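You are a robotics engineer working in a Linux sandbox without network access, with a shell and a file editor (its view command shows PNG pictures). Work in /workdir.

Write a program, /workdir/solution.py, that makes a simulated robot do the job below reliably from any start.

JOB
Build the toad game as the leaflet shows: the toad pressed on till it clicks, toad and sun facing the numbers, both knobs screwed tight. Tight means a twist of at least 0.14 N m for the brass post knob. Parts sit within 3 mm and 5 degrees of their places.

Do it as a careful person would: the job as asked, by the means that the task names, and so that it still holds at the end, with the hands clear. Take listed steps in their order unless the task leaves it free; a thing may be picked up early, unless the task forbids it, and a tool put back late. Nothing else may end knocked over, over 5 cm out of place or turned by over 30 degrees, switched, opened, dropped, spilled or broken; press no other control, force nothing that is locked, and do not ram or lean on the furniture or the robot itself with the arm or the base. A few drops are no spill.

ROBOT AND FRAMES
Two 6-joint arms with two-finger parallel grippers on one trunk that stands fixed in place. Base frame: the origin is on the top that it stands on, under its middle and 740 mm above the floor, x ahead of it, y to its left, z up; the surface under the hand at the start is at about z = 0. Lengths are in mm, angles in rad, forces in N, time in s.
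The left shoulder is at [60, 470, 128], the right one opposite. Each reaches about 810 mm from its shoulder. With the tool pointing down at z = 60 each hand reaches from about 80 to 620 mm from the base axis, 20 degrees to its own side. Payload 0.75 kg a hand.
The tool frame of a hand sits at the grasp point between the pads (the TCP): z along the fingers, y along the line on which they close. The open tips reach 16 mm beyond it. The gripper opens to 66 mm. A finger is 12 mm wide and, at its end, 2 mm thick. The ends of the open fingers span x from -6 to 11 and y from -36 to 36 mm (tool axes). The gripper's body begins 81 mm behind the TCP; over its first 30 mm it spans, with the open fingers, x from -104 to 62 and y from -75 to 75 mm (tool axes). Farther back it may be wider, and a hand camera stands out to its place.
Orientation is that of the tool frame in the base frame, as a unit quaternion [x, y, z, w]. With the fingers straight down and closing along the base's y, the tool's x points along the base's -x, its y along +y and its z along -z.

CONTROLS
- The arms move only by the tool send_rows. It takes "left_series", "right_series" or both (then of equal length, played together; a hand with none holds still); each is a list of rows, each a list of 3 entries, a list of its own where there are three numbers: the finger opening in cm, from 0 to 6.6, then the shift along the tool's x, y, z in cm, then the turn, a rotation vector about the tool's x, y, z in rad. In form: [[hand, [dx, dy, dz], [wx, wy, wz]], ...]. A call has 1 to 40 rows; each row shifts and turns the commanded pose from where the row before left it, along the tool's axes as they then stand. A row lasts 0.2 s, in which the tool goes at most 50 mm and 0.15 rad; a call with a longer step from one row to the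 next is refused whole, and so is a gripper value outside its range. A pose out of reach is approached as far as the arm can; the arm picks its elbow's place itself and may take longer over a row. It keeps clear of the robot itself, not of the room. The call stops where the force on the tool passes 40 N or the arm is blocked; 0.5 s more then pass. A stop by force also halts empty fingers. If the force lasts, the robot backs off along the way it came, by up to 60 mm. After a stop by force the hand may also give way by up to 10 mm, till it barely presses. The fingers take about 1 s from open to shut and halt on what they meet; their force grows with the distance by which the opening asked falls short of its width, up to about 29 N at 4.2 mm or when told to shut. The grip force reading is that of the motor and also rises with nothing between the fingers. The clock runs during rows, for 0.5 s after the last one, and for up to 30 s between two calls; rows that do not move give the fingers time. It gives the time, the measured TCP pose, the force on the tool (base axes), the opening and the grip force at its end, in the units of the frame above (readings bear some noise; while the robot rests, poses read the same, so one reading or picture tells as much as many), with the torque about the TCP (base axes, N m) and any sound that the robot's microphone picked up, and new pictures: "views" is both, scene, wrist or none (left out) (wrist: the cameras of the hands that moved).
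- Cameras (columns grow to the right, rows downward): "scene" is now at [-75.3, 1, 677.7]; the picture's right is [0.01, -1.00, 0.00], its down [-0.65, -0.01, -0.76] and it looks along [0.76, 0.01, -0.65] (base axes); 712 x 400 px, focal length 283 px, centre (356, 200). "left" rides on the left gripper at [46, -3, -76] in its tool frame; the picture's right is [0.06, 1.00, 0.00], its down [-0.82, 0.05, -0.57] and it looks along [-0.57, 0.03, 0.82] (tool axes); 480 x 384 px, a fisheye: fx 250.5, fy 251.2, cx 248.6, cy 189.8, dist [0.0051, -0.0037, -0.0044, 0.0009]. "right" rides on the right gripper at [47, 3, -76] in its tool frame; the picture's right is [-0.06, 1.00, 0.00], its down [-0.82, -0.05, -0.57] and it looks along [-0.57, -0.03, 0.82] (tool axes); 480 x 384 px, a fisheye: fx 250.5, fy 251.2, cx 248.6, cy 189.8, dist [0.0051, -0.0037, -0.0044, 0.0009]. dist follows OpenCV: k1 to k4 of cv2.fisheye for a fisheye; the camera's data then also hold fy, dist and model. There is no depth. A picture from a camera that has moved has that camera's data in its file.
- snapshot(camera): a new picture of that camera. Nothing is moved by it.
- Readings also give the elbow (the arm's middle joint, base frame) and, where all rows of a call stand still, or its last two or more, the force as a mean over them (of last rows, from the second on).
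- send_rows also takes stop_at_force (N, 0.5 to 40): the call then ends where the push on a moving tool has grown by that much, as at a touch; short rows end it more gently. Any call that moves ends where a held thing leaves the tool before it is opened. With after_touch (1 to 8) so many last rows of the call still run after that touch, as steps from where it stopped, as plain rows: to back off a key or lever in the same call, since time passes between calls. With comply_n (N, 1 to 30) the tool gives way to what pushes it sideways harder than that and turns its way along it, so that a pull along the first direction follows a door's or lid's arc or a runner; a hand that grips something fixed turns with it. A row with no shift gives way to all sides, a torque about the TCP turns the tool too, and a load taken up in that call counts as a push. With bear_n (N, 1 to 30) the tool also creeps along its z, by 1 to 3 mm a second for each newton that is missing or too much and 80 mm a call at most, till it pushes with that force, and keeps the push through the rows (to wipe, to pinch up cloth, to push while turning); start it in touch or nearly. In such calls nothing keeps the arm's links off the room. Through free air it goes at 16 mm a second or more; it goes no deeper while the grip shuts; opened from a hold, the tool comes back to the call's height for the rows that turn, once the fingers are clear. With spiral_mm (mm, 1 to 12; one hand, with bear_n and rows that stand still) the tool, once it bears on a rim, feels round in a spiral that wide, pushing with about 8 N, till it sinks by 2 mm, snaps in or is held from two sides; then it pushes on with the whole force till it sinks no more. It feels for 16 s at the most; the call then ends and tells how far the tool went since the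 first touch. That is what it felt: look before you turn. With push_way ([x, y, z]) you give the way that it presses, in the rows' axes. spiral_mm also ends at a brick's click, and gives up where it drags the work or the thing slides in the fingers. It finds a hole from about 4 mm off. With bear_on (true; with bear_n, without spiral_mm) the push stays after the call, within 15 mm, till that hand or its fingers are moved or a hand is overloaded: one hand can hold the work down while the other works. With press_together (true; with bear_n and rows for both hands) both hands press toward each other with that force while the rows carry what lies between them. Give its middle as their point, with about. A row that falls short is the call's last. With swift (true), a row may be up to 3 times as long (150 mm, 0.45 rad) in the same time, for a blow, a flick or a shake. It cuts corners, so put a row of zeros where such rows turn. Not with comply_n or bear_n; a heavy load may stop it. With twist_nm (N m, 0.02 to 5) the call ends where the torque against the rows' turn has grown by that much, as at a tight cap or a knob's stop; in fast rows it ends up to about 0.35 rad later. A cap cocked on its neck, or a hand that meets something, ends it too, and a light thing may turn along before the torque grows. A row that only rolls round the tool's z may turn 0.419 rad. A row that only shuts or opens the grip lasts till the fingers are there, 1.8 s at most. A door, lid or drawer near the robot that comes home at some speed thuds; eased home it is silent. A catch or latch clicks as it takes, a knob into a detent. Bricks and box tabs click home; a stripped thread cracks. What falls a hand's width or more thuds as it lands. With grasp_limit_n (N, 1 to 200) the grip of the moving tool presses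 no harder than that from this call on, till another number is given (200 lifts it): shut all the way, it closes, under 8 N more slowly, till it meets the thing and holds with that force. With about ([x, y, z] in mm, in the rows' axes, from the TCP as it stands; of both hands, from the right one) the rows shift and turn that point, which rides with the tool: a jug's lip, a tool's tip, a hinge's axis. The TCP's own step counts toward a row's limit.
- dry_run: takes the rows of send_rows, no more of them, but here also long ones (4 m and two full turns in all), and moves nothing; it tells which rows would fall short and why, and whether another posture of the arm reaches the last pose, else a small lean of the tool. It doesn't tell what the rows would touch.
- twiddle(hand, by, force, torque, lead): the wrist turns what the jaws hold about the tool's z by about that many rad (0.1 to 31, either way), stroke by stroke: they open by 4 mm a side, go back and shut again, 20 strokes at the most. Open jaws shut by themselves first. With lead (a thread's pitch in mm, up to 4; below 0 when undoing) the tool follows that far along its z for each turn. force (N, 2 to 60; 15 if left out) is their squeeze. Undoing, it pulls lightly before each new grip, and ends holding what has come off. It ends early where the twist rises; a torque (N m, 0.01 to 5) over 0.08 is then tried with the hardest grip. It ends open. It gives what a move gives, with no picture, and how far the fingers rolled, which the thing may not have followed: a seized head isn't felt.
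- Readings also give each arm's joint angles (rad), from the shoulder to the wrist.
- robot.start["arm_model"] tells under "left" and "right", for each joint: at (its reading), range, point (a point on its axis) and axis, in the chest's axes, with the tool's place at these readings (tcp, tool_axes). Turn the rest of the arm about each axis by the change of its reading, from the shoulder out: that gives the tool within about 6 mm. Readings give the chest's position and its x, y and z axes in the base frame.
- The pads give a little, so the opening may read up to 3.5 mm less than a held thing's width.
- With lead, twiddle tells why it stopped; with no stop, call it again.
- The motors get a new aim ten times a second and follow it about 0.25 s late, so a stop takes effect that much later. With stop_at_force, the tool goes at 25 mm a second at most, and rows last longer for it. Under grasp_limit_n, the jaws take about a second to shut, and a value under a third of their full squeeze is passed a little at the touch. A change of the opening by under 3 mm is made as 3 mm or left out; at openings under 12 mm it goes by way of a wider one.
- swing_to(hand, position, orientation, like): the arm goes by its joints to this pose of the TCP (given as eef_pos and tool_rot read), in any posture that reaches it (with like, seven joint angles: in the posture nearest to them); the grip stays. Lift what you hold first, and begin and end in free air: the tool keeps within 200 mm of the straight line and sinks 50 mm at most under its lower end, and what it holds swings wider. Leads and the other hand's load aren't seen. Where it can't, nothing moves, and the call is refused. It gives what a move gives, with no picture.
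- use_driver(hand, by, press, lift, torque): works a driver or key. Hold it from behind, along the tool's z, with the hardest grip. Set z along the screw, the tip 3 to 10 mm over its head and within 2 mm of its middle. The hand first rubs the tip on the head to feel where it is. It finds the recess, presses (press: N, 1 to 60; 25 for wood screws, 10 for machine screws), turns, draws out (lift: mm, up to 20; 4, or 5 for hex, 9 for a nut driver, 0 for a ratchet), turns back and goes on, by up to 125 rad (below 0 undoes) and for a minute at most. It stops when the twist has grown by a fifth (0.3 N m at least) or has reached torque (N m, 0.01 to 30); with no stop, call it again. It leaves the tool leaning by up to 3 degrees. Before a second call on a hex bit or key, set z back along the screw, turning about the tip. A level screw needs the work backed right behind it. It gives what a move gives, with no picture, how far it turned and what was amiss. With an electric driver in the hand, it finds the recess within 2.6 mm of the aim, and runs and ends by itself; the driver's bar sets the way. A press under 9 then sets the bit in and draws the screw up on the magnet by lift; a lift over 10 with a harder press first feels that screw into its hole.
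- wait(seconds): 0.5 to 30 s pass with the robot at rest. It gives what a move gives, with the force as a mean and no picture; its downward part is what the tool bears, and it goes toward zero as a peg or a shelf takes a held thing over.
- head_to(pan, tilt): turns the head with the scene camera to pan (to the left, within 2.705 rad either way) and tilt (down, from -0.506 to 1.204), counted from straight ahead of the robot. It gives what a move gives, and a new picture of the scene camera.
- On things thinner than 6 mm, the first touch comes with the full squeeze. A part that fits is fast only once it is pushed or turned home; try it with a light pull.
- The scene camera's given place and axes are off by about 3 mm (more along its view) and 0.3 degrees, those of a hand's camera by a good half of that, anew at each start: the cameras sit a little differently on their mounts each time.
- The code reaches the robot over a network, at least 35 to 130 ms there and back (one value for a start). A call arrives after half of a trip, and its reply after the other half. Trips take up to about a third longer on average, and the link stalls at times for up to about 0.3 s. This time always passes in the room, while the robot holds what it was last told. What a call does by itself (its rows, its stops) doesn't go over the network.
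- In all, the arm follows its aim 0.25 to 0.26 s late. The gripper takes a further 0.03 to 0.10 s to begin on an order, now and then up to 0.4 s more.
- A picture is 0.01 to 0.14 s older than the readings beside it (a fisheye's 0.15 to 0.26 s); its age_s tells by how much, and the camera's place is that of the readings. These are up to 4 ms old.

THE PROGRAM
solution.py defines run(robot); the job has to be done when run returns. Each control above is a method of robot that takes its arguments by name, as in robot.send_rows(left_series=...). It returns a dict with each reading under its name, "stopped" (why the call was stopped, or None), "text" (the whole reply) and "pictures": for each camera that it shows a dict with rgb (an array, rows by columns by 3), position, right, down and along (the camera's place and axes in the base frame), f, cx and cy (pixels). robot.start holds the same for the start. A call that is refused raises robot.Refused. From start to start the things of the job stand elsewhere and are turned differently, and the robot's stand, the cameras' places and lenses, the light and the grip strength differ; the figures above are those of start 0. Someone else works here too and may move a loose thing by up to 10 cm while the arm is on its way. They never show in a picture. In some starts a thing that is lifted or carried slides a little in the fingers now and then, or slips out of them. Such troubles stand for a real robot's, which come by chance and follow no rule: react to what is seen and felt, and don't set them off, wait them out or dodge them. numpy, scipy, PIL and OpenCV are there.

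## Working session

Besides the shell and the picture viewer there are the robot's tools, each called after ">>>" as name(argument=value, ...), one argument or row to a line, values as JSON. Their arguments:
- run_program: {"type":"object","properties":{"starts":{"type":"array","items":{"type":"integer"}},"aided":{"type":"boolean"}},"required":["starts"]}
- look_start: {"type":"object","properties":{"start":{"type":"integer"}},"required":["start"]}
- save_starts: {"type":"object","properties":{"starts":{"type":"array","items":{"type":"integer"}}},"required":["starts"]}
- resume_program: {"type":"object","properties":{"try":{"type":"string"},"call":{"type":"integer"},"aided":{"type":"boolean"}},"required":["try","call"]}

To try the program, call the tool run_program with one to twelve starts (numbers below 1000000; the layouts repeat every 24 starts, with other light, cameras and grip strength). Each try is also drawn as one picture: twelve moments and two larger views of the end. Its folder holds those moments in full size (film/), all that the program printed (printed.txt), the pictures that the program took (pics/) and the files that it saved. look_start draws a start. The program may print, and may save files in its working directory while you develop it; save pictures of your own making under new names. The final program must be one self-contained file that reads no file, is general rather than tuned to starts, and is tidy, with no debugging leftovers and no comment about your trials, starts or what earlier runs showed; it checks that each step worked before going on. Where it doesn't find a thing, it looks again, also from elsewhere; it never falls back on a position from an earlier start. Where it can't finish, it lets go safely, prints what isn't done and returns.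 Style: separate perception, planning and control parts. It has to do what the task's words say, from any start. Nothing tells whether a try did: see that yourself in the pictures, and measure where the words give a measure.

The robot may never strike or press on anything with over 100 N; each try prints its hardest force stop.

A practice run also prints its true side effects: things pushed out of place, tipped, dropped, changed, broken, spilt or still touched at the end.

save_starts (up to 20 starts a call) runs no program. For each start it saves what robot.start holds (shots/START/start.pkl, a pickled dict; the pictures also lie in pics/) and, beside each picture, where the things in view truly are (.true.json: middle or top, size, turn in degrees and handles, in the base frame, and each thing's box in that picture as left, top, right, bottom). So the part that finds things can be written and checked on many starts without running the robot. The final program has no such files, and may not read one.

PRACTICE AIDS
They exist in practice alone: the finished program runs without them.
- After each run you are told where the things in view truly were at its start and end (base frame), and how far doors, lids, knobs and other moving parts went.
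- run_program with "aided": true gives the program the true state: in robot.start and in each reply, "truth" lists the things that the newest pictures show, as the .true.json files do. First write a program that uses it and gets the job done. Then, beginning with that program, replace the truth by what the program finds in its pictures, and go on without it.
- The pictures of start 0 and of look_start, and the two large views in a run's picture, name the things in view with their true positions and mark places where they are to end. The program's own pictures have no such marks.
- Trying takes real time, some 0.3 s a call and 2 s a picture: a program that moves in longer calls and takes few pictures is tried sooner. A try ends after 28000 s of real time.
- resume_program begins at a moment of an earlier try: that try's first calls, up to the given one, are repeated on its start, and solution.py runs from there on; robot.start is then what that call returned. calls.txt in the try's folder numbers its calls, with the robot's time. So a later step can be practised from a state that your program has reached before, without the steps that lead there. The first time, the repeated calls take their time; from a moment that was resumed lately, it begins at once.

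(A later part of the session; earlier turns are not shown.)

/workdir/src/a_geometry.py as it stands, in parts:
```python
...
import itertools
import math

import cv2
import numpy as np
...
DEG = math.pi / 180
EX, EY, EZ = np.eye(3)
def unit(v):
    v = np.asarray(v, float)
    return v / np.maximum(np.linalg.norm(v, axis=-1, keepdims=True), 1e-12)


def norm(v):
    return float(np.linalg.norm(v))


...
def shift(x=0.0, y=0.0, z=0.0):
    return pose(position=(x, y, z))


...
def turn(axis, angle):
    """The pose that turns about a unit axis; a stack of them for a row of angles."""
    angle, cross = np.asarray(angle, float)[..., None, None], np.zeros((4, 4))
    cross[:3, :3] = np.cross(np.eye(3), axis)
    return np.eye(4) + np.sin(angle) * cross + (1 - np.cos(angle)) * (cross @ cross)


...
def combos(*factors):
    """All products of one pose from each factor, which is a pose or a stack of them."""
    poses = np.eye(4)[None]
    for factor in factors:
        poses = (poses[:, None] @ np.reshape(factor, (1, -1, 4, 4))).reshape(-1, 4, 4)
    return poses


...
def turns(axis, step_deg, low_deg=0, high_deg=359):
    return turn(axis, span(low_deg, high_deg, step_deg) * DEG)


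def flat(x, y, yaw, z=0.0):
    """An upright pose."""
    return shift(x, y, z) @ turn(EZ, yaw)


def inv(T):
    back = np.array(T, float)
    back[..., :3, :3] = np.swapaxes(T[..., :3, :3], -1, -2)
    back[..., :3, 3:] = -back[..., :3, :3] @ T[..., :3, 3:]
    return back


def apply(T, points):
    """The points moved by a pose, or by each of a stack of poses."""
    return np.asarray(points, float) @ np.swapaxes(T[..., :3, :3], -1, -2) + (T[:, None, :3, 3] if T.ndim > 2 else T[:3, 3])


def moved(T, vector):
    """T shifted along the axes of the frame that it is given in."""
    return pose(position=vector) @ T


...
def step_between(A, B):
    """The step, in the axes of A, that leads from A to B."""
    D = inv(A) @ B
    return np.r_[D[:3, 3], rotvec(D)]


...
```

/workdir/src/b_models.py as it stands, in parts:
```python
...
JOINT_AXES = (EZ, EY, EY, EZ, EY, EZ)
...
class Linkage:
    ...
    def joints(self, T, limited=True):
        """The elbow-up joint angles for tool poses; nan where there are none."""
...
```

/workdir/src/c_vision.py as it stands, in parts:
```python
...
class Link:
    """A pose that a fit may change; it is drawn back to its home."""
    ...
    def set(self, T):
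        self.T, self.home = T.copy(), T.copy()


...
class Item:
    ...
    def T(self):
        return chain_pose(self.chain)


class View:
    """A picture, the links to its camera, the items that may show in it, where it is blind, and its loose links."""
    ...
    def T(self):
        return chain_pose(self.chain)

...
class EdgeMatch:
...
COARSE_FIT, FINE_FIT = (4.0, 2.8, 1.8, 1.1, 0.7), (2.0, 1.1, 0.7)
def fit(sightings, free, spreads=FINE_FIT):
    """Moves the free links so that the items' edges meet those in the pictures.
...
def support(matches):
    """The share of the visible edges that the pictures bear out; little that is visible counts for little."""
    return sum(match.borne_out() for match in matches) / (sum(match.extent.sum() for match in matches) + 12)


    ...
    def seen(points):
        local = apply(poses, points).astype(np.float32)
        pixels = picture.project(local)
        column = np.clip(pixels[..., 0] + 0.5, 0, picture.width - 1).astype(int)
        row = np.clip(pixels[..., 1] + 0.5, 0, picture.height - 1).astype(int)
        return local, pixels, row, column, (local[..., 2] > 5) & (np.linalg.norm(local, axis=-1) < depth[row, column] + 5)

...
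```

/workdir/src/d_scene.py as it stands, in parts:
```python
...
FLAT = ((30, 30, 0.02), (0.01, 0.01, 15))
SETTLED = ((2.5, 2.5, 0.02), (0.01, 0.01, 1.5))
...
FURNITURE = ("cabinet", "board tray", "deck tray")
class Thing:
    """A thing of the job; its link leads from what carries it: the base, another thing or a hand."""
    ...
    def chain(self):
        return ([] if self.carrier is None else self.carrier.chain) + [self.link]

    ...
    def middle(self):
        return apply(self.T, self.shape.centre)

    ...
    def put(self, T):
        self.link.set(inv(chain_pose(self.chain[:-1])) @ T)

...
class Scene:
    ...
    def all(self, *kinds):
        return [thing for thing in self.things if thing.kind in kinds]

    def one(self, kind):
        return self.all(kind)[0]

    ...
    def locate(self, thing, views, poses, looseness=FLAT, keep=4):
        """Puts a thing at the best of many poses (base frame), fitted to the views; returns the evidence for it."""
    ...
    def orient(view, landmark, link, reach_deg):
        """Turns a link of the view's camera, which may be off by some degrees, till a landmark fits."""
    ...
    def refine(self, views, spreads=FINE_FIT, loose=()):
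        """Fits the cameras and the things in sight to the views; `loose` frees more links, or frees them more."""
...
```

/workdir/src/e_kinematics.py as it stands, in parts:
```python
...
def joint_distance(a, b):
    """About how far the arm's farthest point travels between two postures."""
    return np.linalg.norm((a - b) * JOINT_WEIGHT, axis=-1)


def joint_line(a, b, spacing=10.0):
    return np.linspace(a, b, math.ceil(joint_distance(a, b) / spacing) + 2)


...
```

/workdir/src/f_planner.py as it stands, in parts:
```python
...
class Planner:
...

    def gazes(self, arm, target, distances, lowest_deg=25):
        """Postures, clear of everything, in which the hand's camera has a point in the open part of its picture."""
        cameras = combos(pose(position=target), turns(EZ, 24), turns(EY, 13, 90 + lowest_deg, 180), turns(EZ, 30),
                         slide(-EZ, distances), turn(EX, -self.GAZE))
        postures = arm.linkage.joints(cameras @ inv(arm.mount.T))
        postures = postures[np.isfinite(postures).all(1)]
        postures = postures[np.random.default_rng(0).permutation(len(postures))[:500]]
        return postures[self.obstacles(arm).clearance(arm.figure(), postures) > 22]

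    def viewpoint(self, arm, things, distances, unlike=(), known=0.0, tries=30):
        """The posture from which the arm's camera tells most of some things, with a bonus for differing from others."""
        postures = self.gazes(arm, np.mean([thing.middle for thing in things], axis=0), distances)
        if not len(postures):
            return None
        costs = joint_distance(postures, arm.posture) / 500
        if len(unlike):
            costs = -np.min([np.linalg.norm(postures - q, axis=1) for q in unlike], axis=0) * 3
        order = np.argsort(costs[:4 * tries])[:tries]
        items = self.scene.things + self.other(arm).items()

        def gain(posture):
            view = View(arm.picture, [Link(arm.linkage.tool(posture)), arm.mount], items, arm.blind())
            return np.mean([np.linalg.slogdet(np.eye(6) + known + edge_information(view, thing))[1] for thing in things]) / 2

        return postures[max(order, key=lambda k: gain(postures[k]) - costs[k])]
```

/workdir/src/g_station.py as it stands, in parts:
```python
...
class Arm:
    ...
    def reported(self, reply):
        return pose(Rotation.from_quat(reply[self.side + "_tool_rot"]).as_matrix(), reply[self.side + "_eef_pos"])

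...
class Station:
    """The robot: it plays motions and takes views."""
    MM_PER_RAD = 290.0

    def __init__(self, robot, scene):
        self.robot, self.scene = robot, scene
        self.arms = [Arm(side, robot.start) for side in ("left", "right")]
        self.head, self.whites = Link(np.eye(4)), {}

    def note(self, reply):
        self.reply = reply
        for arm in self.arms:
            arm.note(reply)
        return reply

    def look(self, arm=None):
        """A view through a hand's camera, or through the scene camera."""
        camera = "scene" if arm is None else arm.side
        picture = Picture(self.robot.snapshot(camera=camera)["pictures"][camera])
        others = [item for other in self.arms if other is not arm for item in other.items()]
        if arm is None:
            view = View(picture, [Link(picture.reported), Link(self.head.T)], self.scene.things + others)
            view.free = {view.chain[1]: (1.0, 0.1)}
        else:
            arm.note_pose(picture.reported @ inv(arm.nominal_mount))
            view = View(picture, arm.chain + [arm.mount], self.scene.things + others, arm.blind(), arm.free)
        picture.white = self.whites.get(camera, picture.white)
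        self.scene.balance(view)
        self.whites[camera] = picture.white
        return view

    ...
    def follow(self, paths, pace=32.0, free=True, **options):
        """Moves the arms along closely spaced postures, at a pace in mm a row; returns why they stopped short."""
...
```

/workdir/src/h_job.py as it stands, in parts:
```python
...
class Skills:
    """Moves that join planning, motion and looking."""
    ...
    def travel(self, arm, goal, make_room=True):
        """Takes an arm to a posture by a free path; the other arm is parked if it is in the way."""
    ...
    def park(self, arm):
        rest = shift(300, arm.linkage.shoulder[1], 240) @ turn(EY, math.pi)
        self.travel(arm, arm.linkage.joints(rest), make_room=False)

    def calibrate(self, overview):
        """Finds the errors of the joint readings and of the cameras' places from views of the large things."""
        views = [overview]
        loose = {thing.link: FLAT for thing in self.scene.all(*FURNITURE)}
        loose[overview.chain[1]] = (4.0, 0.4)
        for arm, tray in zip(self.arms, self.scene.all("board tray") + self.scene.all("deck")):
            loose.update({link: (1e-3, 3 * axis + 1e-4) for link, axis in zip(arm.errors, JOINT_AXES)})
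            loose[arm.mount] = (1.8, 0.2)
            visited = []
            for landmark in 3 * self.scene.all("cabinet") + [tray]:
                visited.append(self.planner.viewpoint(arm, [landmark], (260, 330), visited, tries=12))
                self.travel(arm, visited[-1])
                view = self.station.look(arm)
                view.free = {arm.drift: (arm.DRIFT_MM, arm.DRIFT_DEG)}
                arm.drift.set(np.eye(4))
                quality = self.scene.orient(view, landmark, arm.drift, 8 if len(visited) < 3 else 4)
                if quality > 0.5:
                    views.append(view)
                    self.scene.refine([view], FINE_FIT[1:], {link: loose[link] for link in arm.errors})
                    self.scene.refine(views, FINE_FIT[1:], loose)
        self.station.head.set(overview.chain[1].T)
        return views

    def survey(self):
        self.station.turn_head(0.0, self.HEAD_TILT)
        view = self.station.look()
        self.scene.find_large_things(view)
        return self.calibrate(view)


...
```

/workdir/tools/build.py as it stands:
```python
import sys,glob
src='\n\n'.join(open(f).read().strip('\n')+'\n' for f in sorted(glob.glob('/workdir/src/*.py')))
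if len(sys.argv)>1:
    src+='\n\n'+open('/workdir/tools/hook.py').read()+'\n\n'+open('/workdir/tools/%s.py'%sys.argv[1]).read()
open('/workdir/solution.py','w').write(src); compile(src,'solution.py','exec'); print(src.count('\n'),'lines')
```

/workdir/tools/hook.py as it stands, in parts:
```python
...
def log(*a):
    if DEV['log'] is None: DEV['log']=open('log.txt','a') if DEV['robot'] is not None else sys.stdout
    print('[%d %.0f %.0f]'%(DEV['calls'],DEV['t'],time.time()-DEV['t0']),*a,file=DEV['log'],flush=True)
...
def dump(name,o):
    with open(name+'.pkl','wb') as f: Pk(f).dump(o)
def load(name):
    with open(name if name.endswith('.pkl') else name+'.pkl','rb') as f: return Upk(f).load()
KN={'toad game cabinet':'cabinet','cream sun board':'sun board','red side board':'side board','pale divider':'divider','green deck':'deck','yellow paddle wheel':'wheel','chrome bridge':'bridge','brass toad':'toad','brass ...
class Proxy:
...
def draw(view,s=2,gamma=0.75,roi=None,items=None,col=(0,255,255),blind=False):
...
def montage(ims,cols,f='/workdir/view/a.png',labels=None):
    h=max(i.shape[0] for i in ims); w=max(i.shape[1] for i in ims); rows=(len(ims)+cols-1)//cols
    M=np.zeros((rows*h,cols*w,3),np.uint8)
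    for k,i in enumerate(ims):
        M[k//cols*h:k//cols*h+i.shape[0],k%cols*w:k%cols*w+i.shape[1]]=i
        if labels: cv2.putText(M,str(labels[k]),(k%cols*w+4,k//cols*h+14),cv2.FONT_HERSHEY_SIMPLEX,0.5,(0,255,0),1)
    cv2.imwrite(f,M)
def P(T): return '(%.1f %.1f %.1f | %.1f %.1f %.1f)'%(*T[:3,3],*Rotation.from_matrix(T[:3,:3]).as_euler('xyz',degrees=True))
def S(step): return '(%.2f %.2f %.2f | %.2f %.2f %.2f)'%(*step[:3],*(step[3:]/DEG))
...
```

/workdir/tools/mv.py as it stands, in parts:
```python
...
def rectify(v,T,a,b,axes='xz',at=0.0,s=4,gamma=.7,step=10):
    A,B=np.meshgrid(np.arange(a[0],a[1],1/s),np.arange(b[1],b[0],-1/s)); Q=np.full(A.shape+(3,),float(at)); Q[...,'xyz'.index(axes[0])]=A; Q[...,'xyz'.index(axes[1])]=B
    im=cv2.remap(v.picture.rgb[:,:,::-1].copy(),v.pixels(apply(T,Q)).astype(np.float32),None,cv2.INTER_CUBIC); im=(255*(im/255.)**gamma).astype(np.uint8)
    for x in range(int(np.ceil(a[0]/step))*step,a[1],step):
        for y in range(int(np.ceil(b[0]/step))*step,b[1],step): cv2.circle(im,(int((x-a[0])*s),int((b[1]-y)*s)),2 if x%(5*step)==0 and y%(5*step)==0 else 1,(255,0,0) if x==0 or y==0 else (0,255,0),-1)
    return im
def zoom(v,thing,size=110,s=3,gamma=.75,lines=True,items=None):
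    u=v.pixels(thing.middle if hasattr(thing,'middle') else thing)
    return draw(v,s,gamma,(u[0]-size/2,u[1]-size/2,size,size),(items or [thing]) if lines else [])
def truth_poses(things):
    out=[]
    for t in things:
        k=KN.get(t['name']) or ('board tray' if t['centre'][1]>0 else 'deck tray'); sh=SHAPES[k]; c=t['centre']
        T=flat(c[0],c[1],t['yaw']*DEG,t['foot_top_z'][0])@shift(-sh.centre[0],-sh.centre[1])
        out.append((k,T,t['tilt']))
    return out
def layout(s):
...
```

View /workdir/view/a.png

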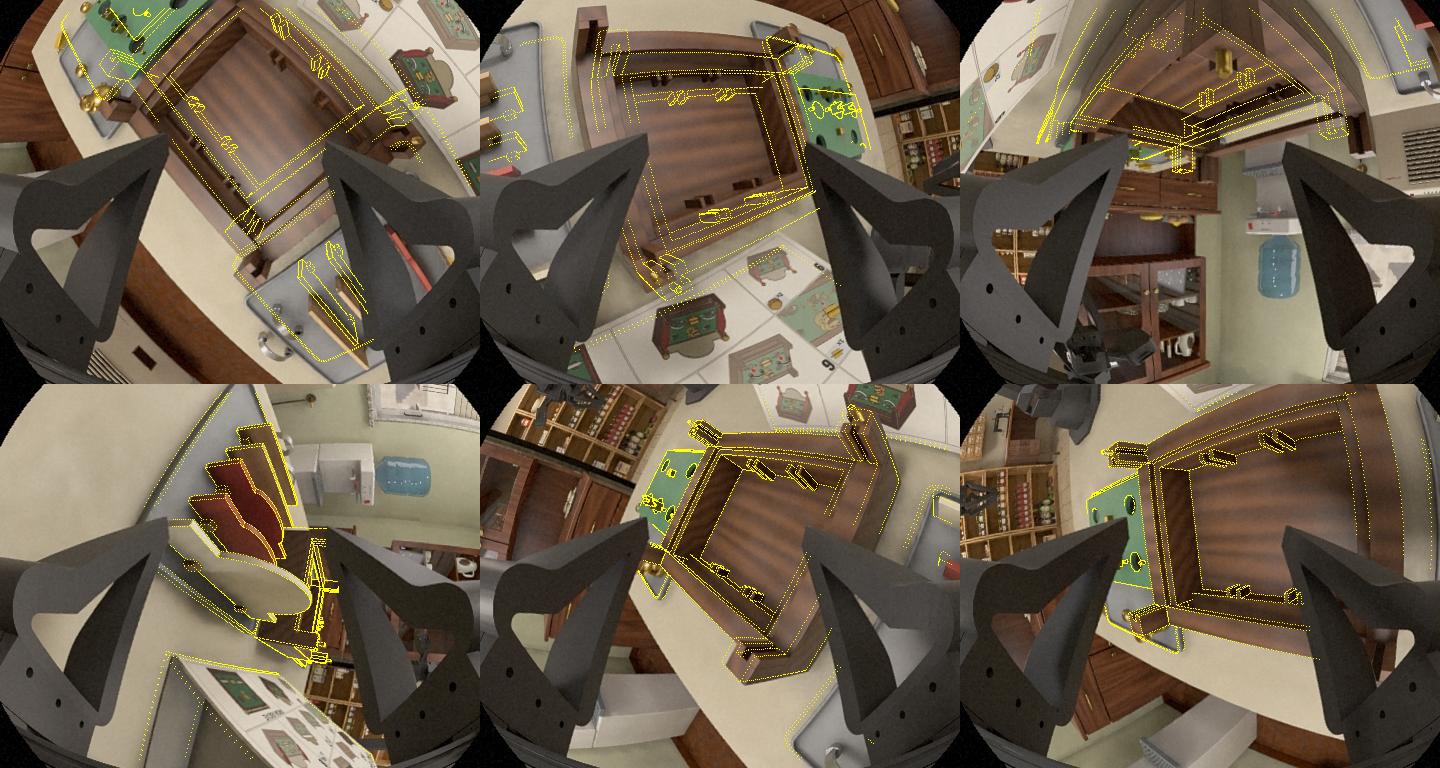

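```bash
cd /workdir; cat > tools/t10.py <<'E'
exec(open('/workdir/tools/mv.py').read())
J,views,rec=load('runs/011_start11/err'); cab=J.scene.one('cabinet'); a=J.arms[0]; ims=[]
for v in views[1:5]+[r['view'] for r in rec[:5]]:
    tool=v.picture.reported@inv(a.nominal_mount); d=Link(np.eye(4)); w=View(v.picture,[Link(tool),d,Link(a.nominal_mount)],v.items,v.blind)
    for reach in (8,12):
        d.set(np.eye(4)); t=time.time(); q=J.scene.orient(w,cab,d,reach)
        print(P(tool),a.linkage.joints(tool,False),reach,round(q,2),S(step_between(np.eye(4),d.T)),round(time.time()-t,1))
    ims.append(draw(w,1))
montage(ims[:6],3)
E
python3 tools/t10.py
```

```text
(436.3 63.2 226.2 | -166.2 -23.4 -140.3) [0.67 0.63 0.71 0.44 1.62 1.48] 8 0.89 (5.19 0.66 -4.68 | 0.89 2.03 1.69) 0.5
(436.3 63.2 226.2 | -166.2 -23.4 -140.3) [0.67 0.63 0.71 0.44 1.62 1.48] 12 0.89 (5.19 0.65 -4.67 | 0.89 2.03 1.69) 0.5
(384.1 106.2 190.5 | 141.5 -35.6 2.3) [ 0.82 -0.02  1.97  0.2   0.32 -2.67] 8 0.87 (4.15 0.70 -3.57 | -0.86 0.06 -1.13) 0.4
(384.1 106.2 190.5 | 141.5 -35.6 2.3) [ 0.82 -0.02  1.97  0.2   0.32 -2.67] 12 0.87 (4.15 0.70 -3.58 | -0.86 0.06 -1.13) 0.5
(333.2 113.9 148.1 | 175.2 46.8 125.4) [ 0.95 -0.06  2.14 -0.34  0.26  0.33] 8 0.85 (0.87 2.03 -3.14 | 0.55 -0.69 -0.93) 0.4
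(333.2 113.9 148.1 | 175.2 46.8 125.4) [ 0.95 -0.06  2.14 -0.34  0.26  0.33] 12 0.85 (0.88 2.04 -3.14 | 0.56 -0.69 -0.93) 0.5
(300.7 449.5 109.9 | 114.4 -11.3 55.3) [-0.7  -0.47  2.93  1.55  1.03  2.12] 8 0.82 (9.09 1.33 -5.18 | -0.34 2.20 0.97) 0.4
(300.7 449.5 109.9 | 114.4 -11.3 55.3) [-0.7  -0.47  2.93  1.55  1.03  2.12] 12 0.82 (9.06 1.35 -5.22 | -0.33 2.21 0.97) 0.4
(455.2 149.6 176.6 | -124.8 -33.3 174.3) [0.33 0.57 1.27 1.06 1.56 0.38] 8 0.86 (1.93 -4.90 -6.12 | 2.67 -0.14 1.58) 0.5
(455.2 149.6 176.6 | -124.8 -33.3 174.3) [0.33 0.57 1.27 1.06 1.56 0.38] 12 0.86 (1.92 -4.90 -6.12 | 2.67 -0.14 1.58) 0.5
(444.6 70.0 167.3 | -139.9 -13.5 157.6) [0.56 0.77 0.75 0.73 1.67 0.32] 8 0.86 (2.12 -4.49 -4.75 | 2.76 -0.14 1.59) 0.4
(444.6 70.0 167.3 | -139.9 -13.5 157.6) [0.56 0.77 0.75 0.73 1.67 0.32] 12 0.86 (2.12 -4.50 -4.76 | 2.76 -0.14 1.59) 0.4
(469.0 82.9 226.6 | 160.4 14.4 24.8) [ 0.63  0.68  0.61  0.38  1.66 -1.97] 8 0.9 (-1.54 3.88 -4.52 | -1.38 -2.22 1.28) 0.4
(469.0 82.9 226.6 | 160.4 14.4 24.8) [ 0.63  0.68  0.61  0.38  1.66 -1.97] 12 0.91 (-1.65 3.91 -4.57 | -1.37 -2.19 1.28) 0.4
(388.8 24.0 183.6 | 169.9 2.5 73.6) [ 0.96  0.63  0.8  -0.08  1.55 -0.9 ] 8 0.88 (-1.65 -0.99 -2.68 | 1.26 -2.88 1.46) 0.4
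(388.8 24.0 183.6 | 169.9 2.5 73.6) [ 0.96  0.63  0.8  -0.08  1.55 -0.9 ] 12 0.88 (-1.45 -0.94 -2.74 | 1.29 -2.92 1.46) 0.4
(390.4 25.5 179.3 | 170.7 3.1 73.2) [ 0.95  0.63  0.81 -0.06  1.54 -0.91] 8 0.89 (-2.31 -1.24 -2.96 | 0.87 -2.39 1.37) 0.4
(390.4 25.5 179.3 | 170.7 3.1 73.2) [ 0.95  0.63  0.81 -0.06  1.54 -0.91] 12 0.89 (-2.22 -1.38 -2.98 | 0.83 -2.41 1.40) 0.3
```

```bash
cd /workdir; python3 - <<'E'
p='src/h_job.py'; s=open(p).read()
old=s[s.index('    def calibrate('):s.index('    def survey(')]
new='''    def calibrate(self, overview):
        """Finds the errors of the joint readings and of the cameras' places from views of the large things."""
        views, cabinet = [overview], self.scene.one("cabinet")
        loose = {thing.link: FLAT for thing in self.scene.all(*FURNITURE)}
        loose[overview.chain[1]] = (4.0, 0.4)
        for arm, tray in zip(self.arms, self.scene.all("board tray") + self.scene.all("deck")):
            loose.update({link: (1e-3, 3 * axis + 1e-4) for link, axis in zip(arm.errors, JOINT_AXES)})
            loose[arm.mount] = (1.8, 0.2)
            visited = []
            for landmark in (cabinet, cabinet, cabinet, tray, tray):
                visited.append(self.planner.viewpoint(arm, [landmark], (250, 300), 48, unlike=visited, tries=12))
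                self.travel(arm, visited[-1])
                view = self.station.look(arm)
                view.free = {arm.drift: (arm.DRIFT_MM, arm.DRIFT_DEG)}
                arm.drift.set(np.eye(4))
                if self.scene.orient(view, landmark, arm.drift, 9 if len(visited) < 4 else 5) > 0.6:
                    views.append(view)
                    if landmark is cabinet:
                        self.scene.locate(cabinet, views[1:], combos(cabinet.T, turns(EZ, 180)), SETTLED, keep=2)
                    self.scene.refine(views, COARSE_FIT[2:], loose)
        self.station.head.set(overview.chain[1].T)
        return views

'''
s=s.replace(old,new); open(p,'w').write(s)
p='src/f_planner.py'; s=open(p).read()
s=s.replace("def gazes(self, arm, target, distances, lowest_deg=25):","def gazes(self, arm, target, distances, lowest_deg):")
s=s.replace("def viewpoint(self, arm, things, distances, unlike=(), known=0.0, tries=30):","def viewpoint(self, arm, things, distances, lowest_deg, unlike=(), known=0.0, tries=30):")
s=s.replace("axis=0), distances)","axis=0), distances, lowest_deg)")
s=s.replace("postures = postures[np.isfinite(postures).all(1)]","postures = postures[np.isfinite(postures).all(1) & (np.abs(postures[:, 3]) < 1.5)]")
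open(p,'w').write(s)
p='src/g_station.py'; s=open(p).read()
s=s.replace('''        camera = "scene" if arm is None else arm.side
''','''        camera = "scene" if arm is None else arm.side
        if self.swaying:
            time.sleep(self.CALM_S)
            self.swaying = False
''')
s=s.replace("MM_PER_RAD = 290.0","MM_PER_RAD, CALM_S = 290.0, 0.4")
s=s.replace("self.head, self.whites = Link(np.eye(4)), {}","self.head, self.whites, self.swaying = Link(np.eye(4)), {}, False")
s=s.replace("        self.reply = reply\n","        self.reply, self.swaying = reply, True\n")
open(p,'w').write(s)
p='src/a_geometry.py'; s=open(p).read()
s=s.replace("import math\n","import math\nimport time\n")
open(p,'w').write(s)
E
cat > tools/x_model.py <<'E'
def run(robot):
    robot=Proxy(robot); J=Skills(robot); views=J.survey(); rec=[]; rng=np.random.default_rng(1); cab=J.scene.one('cabinet')
    J.station.look(); tr=DEV['truth']; tr=tr['things'] if isinstance(tr,dict) else tr; log(tr)
    def shot(arm,tag):
        v=J.station.look(arm); ql=J.scene.orient(v,cab,arm.drift,4) if tag=='far' else 1
        fit([(v,cab)],{arm.drift:(15,4)}); rec.append(dict(side=arm.side,tag=tag,view=v,read=arm.read,ways=arm.ways.copy(),q=ql,T=v.T,force=arm.force,cmd=arm.linkage.joints(arm.commanded,False)))
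    for arm in J.arms:
        q=J.planner.viewpoint(arm,[cab],(200,),55); J.travel(arm,q); shot(arm,'far')
        for i in range(8):
            J.station.follow({arm:joint_line(arm.posture,q+rng.choice([-1,1],6)*rng.uniform(.004,.02,6))}); shot(arm,'near')
        J.park(arm)
    close=[]; seen=set()
    for t in tr:
        k=KN.get(t['name'])
        if k in('toad','wheel','bridge','knob'):
            th=Thing(k,flat(*t['centre'][:2],t['yaw']*DEG,t['foot_top_z'][0])); J.scene.things.append(th)
    for th in J.scene.all('toad','wheel','bridge','knob'):
        if th.kind in seen and th.kind!='bridge': continue
        seen.add(th.kind); arm=J.arms[int(th.middle[1]<0)]
        Q=J.planner.gazes(arm,th.middle,(130,160,190),12); D=unit(th.middle-(arm.linkage.tool(Q)@arm.mount.T)[:,:3,3]); pick=[int(np.argmin(D[:,2]))]
        while len(pick)<(9 if th.kind=='toad' else 4): pick.append(int(np.argmax(cdist(D,D[pick]).min(1))))
        while pick:
            k=min(pick,key=lambda k:joint_distance(Q[k],arm.posture)); pick.remove(k)
            try: J.travel(arm,Q[k])
            except Trouble as e: log(e); continue
            v=J.station.look(arm); close.append((th,v))
    dump('model',(J,views,rec,close))
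E
python3 tools/build.py x_model
```

```text
1538 lines
```

>>> run_program(
  starts=[11,5],
  aided=true,
)

```text
start 11: the program ran to its end; ended at 263 s after 116 calls; force stops 0; side effects: none; picture: runs/012_start11/film.png
truly, at the start (base frame, mm): toad game cabinet middle [434.0, 6.0, 59.0], turned 91.0 degrees; cream sun board middle [348.0, 305.0, 58.0], turned 90.0 degrees; red side board middle [394.0, 305.0, 32.0], turned 90.0 degrees; red side board middle [440.0, 305.0, 32.0], turned 90.0 degrees; pale divider middle [486.0, 305.0, 28.0], turned 90.0 degrees; pale divider middle [532.0, 305.0, 28.0], turned 90.0 degrees; green deck middle [429.0, -280.0, 40.0], turned 89.0 degrees; yellow paddle wheel middle [596.0, -449.0, 11.0], turned 43.0 degrees; chrome bridge middle [585.0, 245.0, 23.0], turned 90.0 degrees; chrome bridge middle [635.0, 278.0, 18.0], turned 105.0 degrees; brass toad middle [579.0, -201.0, 34.0], turned 89.0 degrees; brass post knob middle [505.0, -447.0, 9.0], turned 88.0 degrees; brass post knob middle [589.0, -309.0, 14.0], turned -49.0 degrees; toad game leaflet middle [174.0, 124.0, 133.0], turned 92.0 degrees; grey parts tray middle [479.0, -281.0, 12.0], turned 89.0 degrees; grey parts tray middle [470.0, 305.0, 10.0], turned 90.0 degrees
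truly, at the end (base frame, mm): toad game cabinet middle [434.0, 6.0, 59.0], turned 91.0 degrees; cream sun board middle [348.0, 305.0, 58.0], turned 90.0 degrees; red side board middle [394.0, 305.0, 32.0], turned 90.0 degrees; red side board middle [440.0, 305.0, 32.0], turned 90.0 degrees; pale divider middle [486.0, 305.0, 28.0], turned 90.0 degrees; pale divider middle [532.0, 305.0, 28.0], turned 90.0 degrees; green deck middle [429.0, -280.0, 40.0], turned 89.0 degrees; yellow paddle wheel middle [596.0, -449.0, 11.0], turned 43.0 degrees; chrome bridge middle [585.0, 245.0, 23.0], turned 90.0 degrees; chrome bridge middle [635.0, 278.0, 18.0], turned 105.0 degrees; brass toad middle [579.0, -201.0, 34.0], turned 89.0 degrees; brass post knob middle [505.0, -447.0, 9.0], turned 88.0 degrees; brass post knob middle [589.0, -309.0, 14.0], turned -49.0 degrees; grey parts tray middle [470.0, 305.0, 10.0], turned 90.0 degrees; grey parts tray middle [479.0, -281.0, 12.0], turned 89.0 degrees

start 5: the program ran to its end; ended at 271 s after 116 calls; force stops 0; side effects: none; picture: runs/012_start5/film.png
truly, at the start (base frame, mm): toad game cabinet middle [453.0, 65.0, 59.0], turned 93.0 degrees; cream sun board middle [398.0, 355.0, 58.0], turned 90.0 degrees; red side board middle [444.0, 355.0, 32.0], turned 90.0 degrees; red side board middle [490.0, 355.0, 32.0], turned 90.0 degrees; pale divider middle [536.0, 355.0, 28.0], turned 90.0 degrees; pale divider middle [582.0, 355.0, 28.0], turned 90.0 degrees; green deck middle [447.0, -244.0, 40.0], turned 90.0 degrees; yellow paddle wheel middle [582.0, -292.0, 16.0], turned -94.0 degrees; chrome bridge middle [635.0, 295.0, 23.0], turned 90.0 degrees; chrome bridge middle [678.0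, 381.0, 22.0], turned 144.0 degrees; brass toad middle [596.0, -162.0, 34.0], turned 90.0 degrees; brass post knob middle [638.0, -403.0, 9.0], turned 88.0 degrees; brass post knob middle [498.0, -403.0, 9.0], turned 123.0 degrees; toad game leaflet middle [211.0, 11.0, 133.0], turned 92.0 degrees; grey parts tray middle [520.0, 355.0, 10.0], turned 90.0 degrees; grey parts tray middle [497.0, -244.0, 12.0], turned 90.0 degrees
truly, at the end (base frame, mm): toad game cabinet middle [453.0, 65.0, 59.0], turned 93.0 degrees; cream sun board middle [398.0, 355.0, 58.0], turned 90.0 degrees; red side board middle [444.0, 355.0, 32.0], turned 90.0 degrees; red side board middle [490.0, 355.0, 32.0], turned 90.0 degrees; pale divider middle [536.0, 355.0, 28.0], turned 90.0 degrees; pale divider middle [582.0, 355.0, 28.0], turned 90.0 degrees; green deck middle [447.0, -244.0, 40.0], turned 90.0 degrees; yellow paddle wheel middle [582.0, -292.0, 16.0], turned -94.0 degrees; chrome bridge middle [635.0, 295.0, 23.0], turned 90.0 degrees; chrome bridge middle [678.0, 381.0, 22.0], turned 144.0 degrees; brass toad middle [596.0, -162.0, 34.0], turned 90.0 degrees; brass post knob middle [638.0, -403.0, 9.0], turned 88.0 degrees; brass post knob middle [498.0, -403.0, 9.0], turned 123.0 degrees; grey parts tray middle [520.0, 355.0, 10.0], turned 90.0 degrees; grey parts tray middle [497.0, -244.0, 12.0], turned 90.0 degrees
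```

```bash
cd /workdir; cat > tools/t11.py <<'E'
exec(open('/workdir/tools/mv.py').read())
sc=np.r_[1,1,1,1/DEG,1/DEG,1/DEG]
for run in ('012_start11','012_start5'):
    J,views,rec,close=load(f'runs/{run}/model'); print(run,len(views),P(J.scene.one('cabinet').T),P(J.scene.one('board tray').T),P(J.scene.one('deck').T))
    for a in J.arms:
        print(a.side,a.offsets/DEG,S(step_between(a.nominal_mount,a.mount.T)))
        R=[r for r in rec if r['side']==a.side]; e=np.array([step_between(np.eye(4),r['view'].chain[-2].T) for r in R]); print(' near mean',e.mean(0)*sc,'std',e.std(0)*sc)
        C=np.array([step_between(np.eye(4),inv(a.mount.T)@r['view'].chain[-2].T@a.mount.T@shift(0,-58,190)) for r in R]); print('   at target',C.std(0)[:3])
        print('  ways coef',np.linalg.lstsq(np.c_[np.ones(len(R)),[r['ways'] for r in R]],e*sc,rcond=None)[0][1:].T[:3])
    for v in views[1:]: print('  ',S(step_between(np.eye(4),v.chain[-2].T)),end='')
    print()
    if run=='012_start11':
        montage([zoom(v,th,110,3,lines=False) for th,v in close if th.kind=='toad'],5)
E
python3 tools/t11.py
```

```text
012_start11 11 (437.7 4.5 0.3 | -0.0 -0.0 90.9) (473.0 304.1 -0.1 | -0.0 -0.0 90.2) (431.8 -281.2 22.8 | -0.0 -0.0 88.5)
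left [-0.86 -0.28  0.11  2.28 -0.54 -1.9 ] (0.78 -0.04 -1.09 | -0.04 0.03 0.02)
 near mean [-0.07  0.29  0.59 -0.09  0.09  0.03] std [0.14 0.12 0.14 0.02 0.02 0.02]
   at target [0.13 0.09 0.17]
  ways coef [[-0.13 -0.03  0.03  0.06  0.04  0.03]
 [-0.06 -0.07  0.14  0.03 -0.04  0.19]
 [-0.1   0.12  0.14 -0.16  0.01  0.28]]
right [ 0.16  0.5  -0.35 -1.29 -0.18  0.57] (-0.66 0.26 2.13 | 0.09 0.08 0.07)
 near mean [-0.4  -0.04  0.48  0.02  0.11 -0.05] std [0.26 0.21 0.08 0.02 0.03 0.02]
   at target [0.18 0.17 0.18]
  ways coef [[-0.18  0.18 -0.04 -0.14 -0.04  0.16]
 [-0.13  0.05  0.06  0.01  0.02 -0.01]
 [ 0.04 -0.07 -0.01 -0.03 -0.03  0.01]]
   (0.22 0.33 -0.23 | 0.24 0.14 -0.04)   (0.14 0.26 0.03 | -0.27 -0.18 -0.01)   (-0.38 -0.08 -0.06 | -0.12 0.07 0.04)   (0.23 0.00 -0.14 | 0.01 -0.31 0.08)   (0.65 0.40 -0.66 | -0.01 0.03 -0.02)   (0.49 -0.10 0.19 | -0.14 -0.23 -0.08)   (-1.26 -0.24 0.38 | -0.08 0.14 0.00)   (-1.54 0.74 0.73 | 0.07 0.37 -0.00)   (0.81 -1.02 0.44 | -0.09 0.46 -0.09)   (-0.23 -0.30 0.25 | -0.53 -0.15 0.18)
012_start5 11 (456.8 67.0 0.2 | -0.1 0.0 93.8) (520.2 359.1 -0.1 | 0.0 -0.0 90.6) (453.2 -242.2 22.9 | -0.0 0.0 90.6)
left [-1.33  0.02 -0.08  1.79  0.59 -3.19] (-0.10 -0.17 -0.42 | 0.01 -0.03 -0.00)
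 near mean [-0.4  -0.75 -0.06 -0.16  0.21 -0.01] std [0.18 0.14 0.19 0.06 0.02 0.03]
   at target [0.17 0.1  0.23]
  ways coef [[-0.12  0.18  0.08 -0.14  0.17 -0.08]
 [ 0.03 -0.06  0.02  0.16 -0.13  0.1 ]
 [ 0.22 -0.18 -0.09  0.13 -0.17  0.02]]
right [ 0.78  0.26 -0.14 -1.32 -1.9   1.52] (-1.68 -1.17 -1.59 | -0.01 -0.01 0.02)
 near mean [-0.49 -0.63  0.1   0.17 -0.38  0.04] std [0.14 0.12 0.13 0.02 0.02 0.02]
   at target [0.14 0.16 0.09]
  ways coef [[-0.01 -0.03 -0.04 -0.03  0.15 -0.19]
 [ 0.    0.06  0.1   0.01  0.11 -0.15]
 [-0.05 -0.03 -0.04 -0.03  0.18 -0.19]]
   (-0.47 0.87 0.30 | 0.09 0.18 -0.01)   (-0.39 0.20 0.10 | -0.05 0.05 0.10)   (0.36 -0.03 0.05 | -0.01 -0.13 -0.06)   (0.23 -0.58 0.86 | 0.05 -0.15 0.04)   (0.71 -0.62 -1.62 | 0.09 0.07 0.03)   (0.78 -0.88 0.68 | 0.03 -0.32 -0.10)   (-0.04 0.11 0.15 | -0.08 0.02 -0.07)   (0.82 0.12 0.91 | 0.13 -0.01 -0.15)   (0.35 0.25 -1.08 | -0.17 -0.01 0.19)   (0.53 -1.55 -1.44 | -0.13 0.12 0.17)
```

View /workdir/view/a.png

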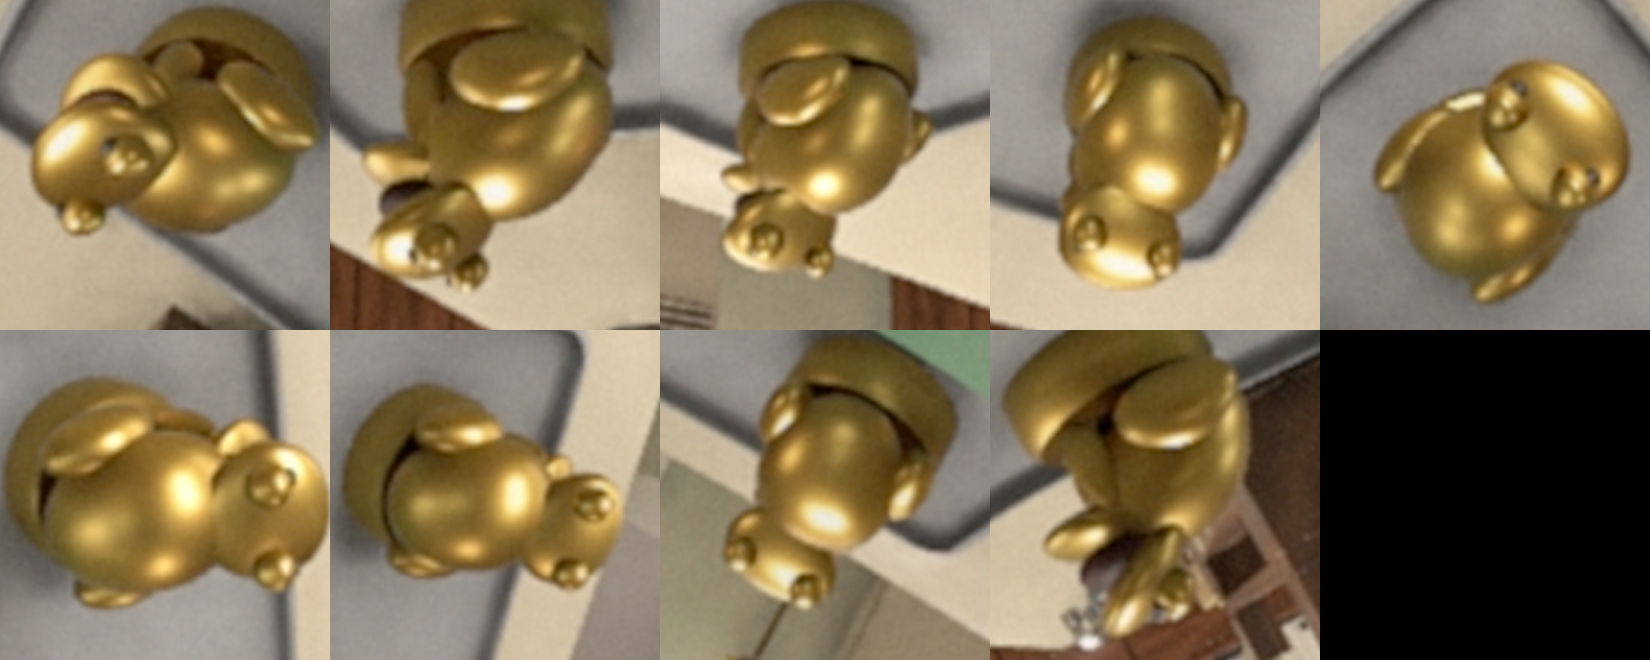

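```bash
cd /workdir; cat > tools/t12.py <<'E'
exec(open('/workdir/tools/mv.py').read())
out=[]
for run in ('012_start11','012_start5'):
    J,views,rec,close=load(f'runs/{run}/model'); small=J.scene.all('toad','wheel','bridge','knob')
    J.scene.things=[t for t in J.scene.things if t not in small]
    off=J.scene.one('deck tray').T[:3,3]-[o[1] for o in layout(int(run.split('start')[1])) if o[0]=='deck tray'][0][:3,3]
    for th in small:
        if th.middle[1]<0: th.put(moved(th.T,off*[1,1,0]))
    for th,v in close:
        v.free={v.chain[-2]:(1.5,.4)}
        ms=fit([(v,t) for t in J.scene.things if t.kind!='leaflet'],v.free,COARSE_FIT); print(th.kind,round(support(ms),2),S(step_between(np.eye(4),v.chain[-2].T)))
    out.append((J,close))
dump('view/close',out)
ims=[]
for J,close in out:
    for th,v in close:
        if th.kind=='toad':
            d=apply(inv(th.T),v.T[:3,3])-[0,0,28]; az=math.atan2(d[1],d[0]); el=math.asin(d[2]/norm(d))
            F=th.T@shift(0,0,28)@turn(EZ,az+math.pi/2)@turn(EX,-el)
            im=rectify(v,F,(-36,36),(-36,36),'xz',0,4); cv2.putText(im,'az %d el %d d %d'%(az/DEG,el/DEG,norm(d)),(3,12),0,.45,(0,0,255),1); ims.append(im)
montage(ims,6)
E
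python3 tools/t12.py
```

```text
wheel 0.88 (-2.88 0.22 -0.72 | -0.10 -0.34 0.53)
wheel 0.79 (0.97 1.51 -2.76 | -0.22 0.43 0.17)
wheel 0.9 (-2.69 -2.24 -3.98 | 0.42 -0.29 0.02)
wheel 0.78 (1.85 1.68 -1.78 | 0.12 0.02 0.48)
bridge 0.84 (0.49 0.52 0.90 | 0.07 0.27 -0.08)
bridge 0.87 (1.89 0.58 -0.67 | 0.21 -0.18 -0.16)
bridge 0.84 (0.49 1.14 0.21 | 0.36 -0.28 0.21)
bridge 0.84 (0.92 -0.99 0.70 | -0.39 0.01 0.25)
bridge 0.79 (0.41 -0.70 0.57 | -0.34 0.36 -0.05)
bridge 0.79 (0.08 0.98 0.15 | -0.05 0.25 -0.23)
bridge 0.84 (1.41 0.56 -0.72 | 0.09 -0.02 0.16)
bridge 0.85 (0.33 1.16 1.03 | 0.49 -0.47 0.26)
toad 0.8 (-1.69 -2.35 -2.19 | 0.20 0.22 -0.12)
toad 0.83 (-3.79 -1.25 -0.95 | 0.38 -0.23 -0.09)
toad 0.83 (-3.20 -0.58 -0.59 | 0.48 -0.24 -0.20)
toad 0.71 (-1.88 1.78 -0.48 | 0.43 -0.80 -0.03)
toad 0.81 (1.48 -0.55 -1.53 | -0.41 0.16 0.05)
toad 0.83 (0.14 1.52 -2.63 | -0.36 0.43 0.42)
toad 0.88 (-0.54 1.35 -0.71 | -0.63 -0.20 0.37)
toad 0.81 (-2.27 -0.60 0.62 | 0.35 -0.34 0.42)
toad 0.8 (-3.51 1.31 0.36 | 0.06 -0.26 -0.08)
knob 0.79 (-0.44 -0.33 -1.94 | -0.15 -0.49 0.35)
knob 0.85 (1.04 -3.09 -4.41 | 0.03 0.28 -0.24)
knob 0.82 (2.06 -0.18 -2.36 | -0.28 0.24 0.31)
knob 0.87 (-3.36 -1.05 -2.99 | 0.04 -0.47 -0.07)
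wheel 0.86 (-0.59 0.15 -2.70 | 0.52 -0.33 0.08)
wheel 0.84 (0.87 0.39 -2.33 | 0.17 0.28 0.24)
wheel 0.89 (-0.12 -0.82 -1.02 | 0.15 -0.43 0.11)
wheel 0.84 (1.87 -1.70 -3.20 | -0.18 0.05 -0.01)
bridge 0.83 (-0.27 -0.03 0.33 | -0.18 0.13 -0.03)
bridge 0.87 (0.89 -0.70 0.10 | -0.18 -0.10 0.03)
bridge 0.81 (0.29 1.70 -0.60 | 0.27 0.08 0.14)
bridge 0.82 (-1.88 -1.91 -0.49 | 0.19 0.24 -0.09)
bridge 0.76 (-1.09 2.21 0.23 | 0.11 -0.34 -0.22)
bridge 0.65 (-1.34 -0.99 0.24 | 0.25 0.53 -0.07)
bridge 0.79 (1.88 -0.41 -0.50 | -0.40 0.05 -0.27)
bridge 0.87 (1.04 -1.76 -0.43 | -0.07 -0.01 0.03)
toad 0.87 (2.17 -1.31 -2.19 | -0.28 -0.12 -0.03)
toad 0.87 (1.10 0.08 -1.65 | -0.28 -0.05 0.06)
toad 0.83 (-0.02 0.24 -0.26 | 0.61 -0.64 0.15)
toad 0.82 (0.05 1.17 -1.42 | -0.19 0.07 0.14)
toad 0.87 (0.92 -1.08 -0.93 | 0.31 0.05 -0.03)
toad 0.79 (1.38 -0.89 -1.54 | -0.16 0.28 -0.19)
toad 0.84 (-0.36 -0.94 -1.67 | 0.40 0.12 0.01)
toad 0.89 (-1.18 -1.37 -2.17 | 0.09 0.20 0.03)
toad 0.81 (1.22 -0.55 -2.54 | -0.21 0.33 -0.11)
knob 0.91 (-0.30 -2.37 -3.67 | 0.27 -0.28 0.20)
knob 0.73 (-0.30 1.87 0.88 | -0.16 -0.15 0.09)
knob 0.88 (1.08 1.27 -3.49 | 0.37 -0.53 0.24)
knob 0.88 (-0.55 -1.34 -0.76 | 0.09 -0.29 0.26)
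```

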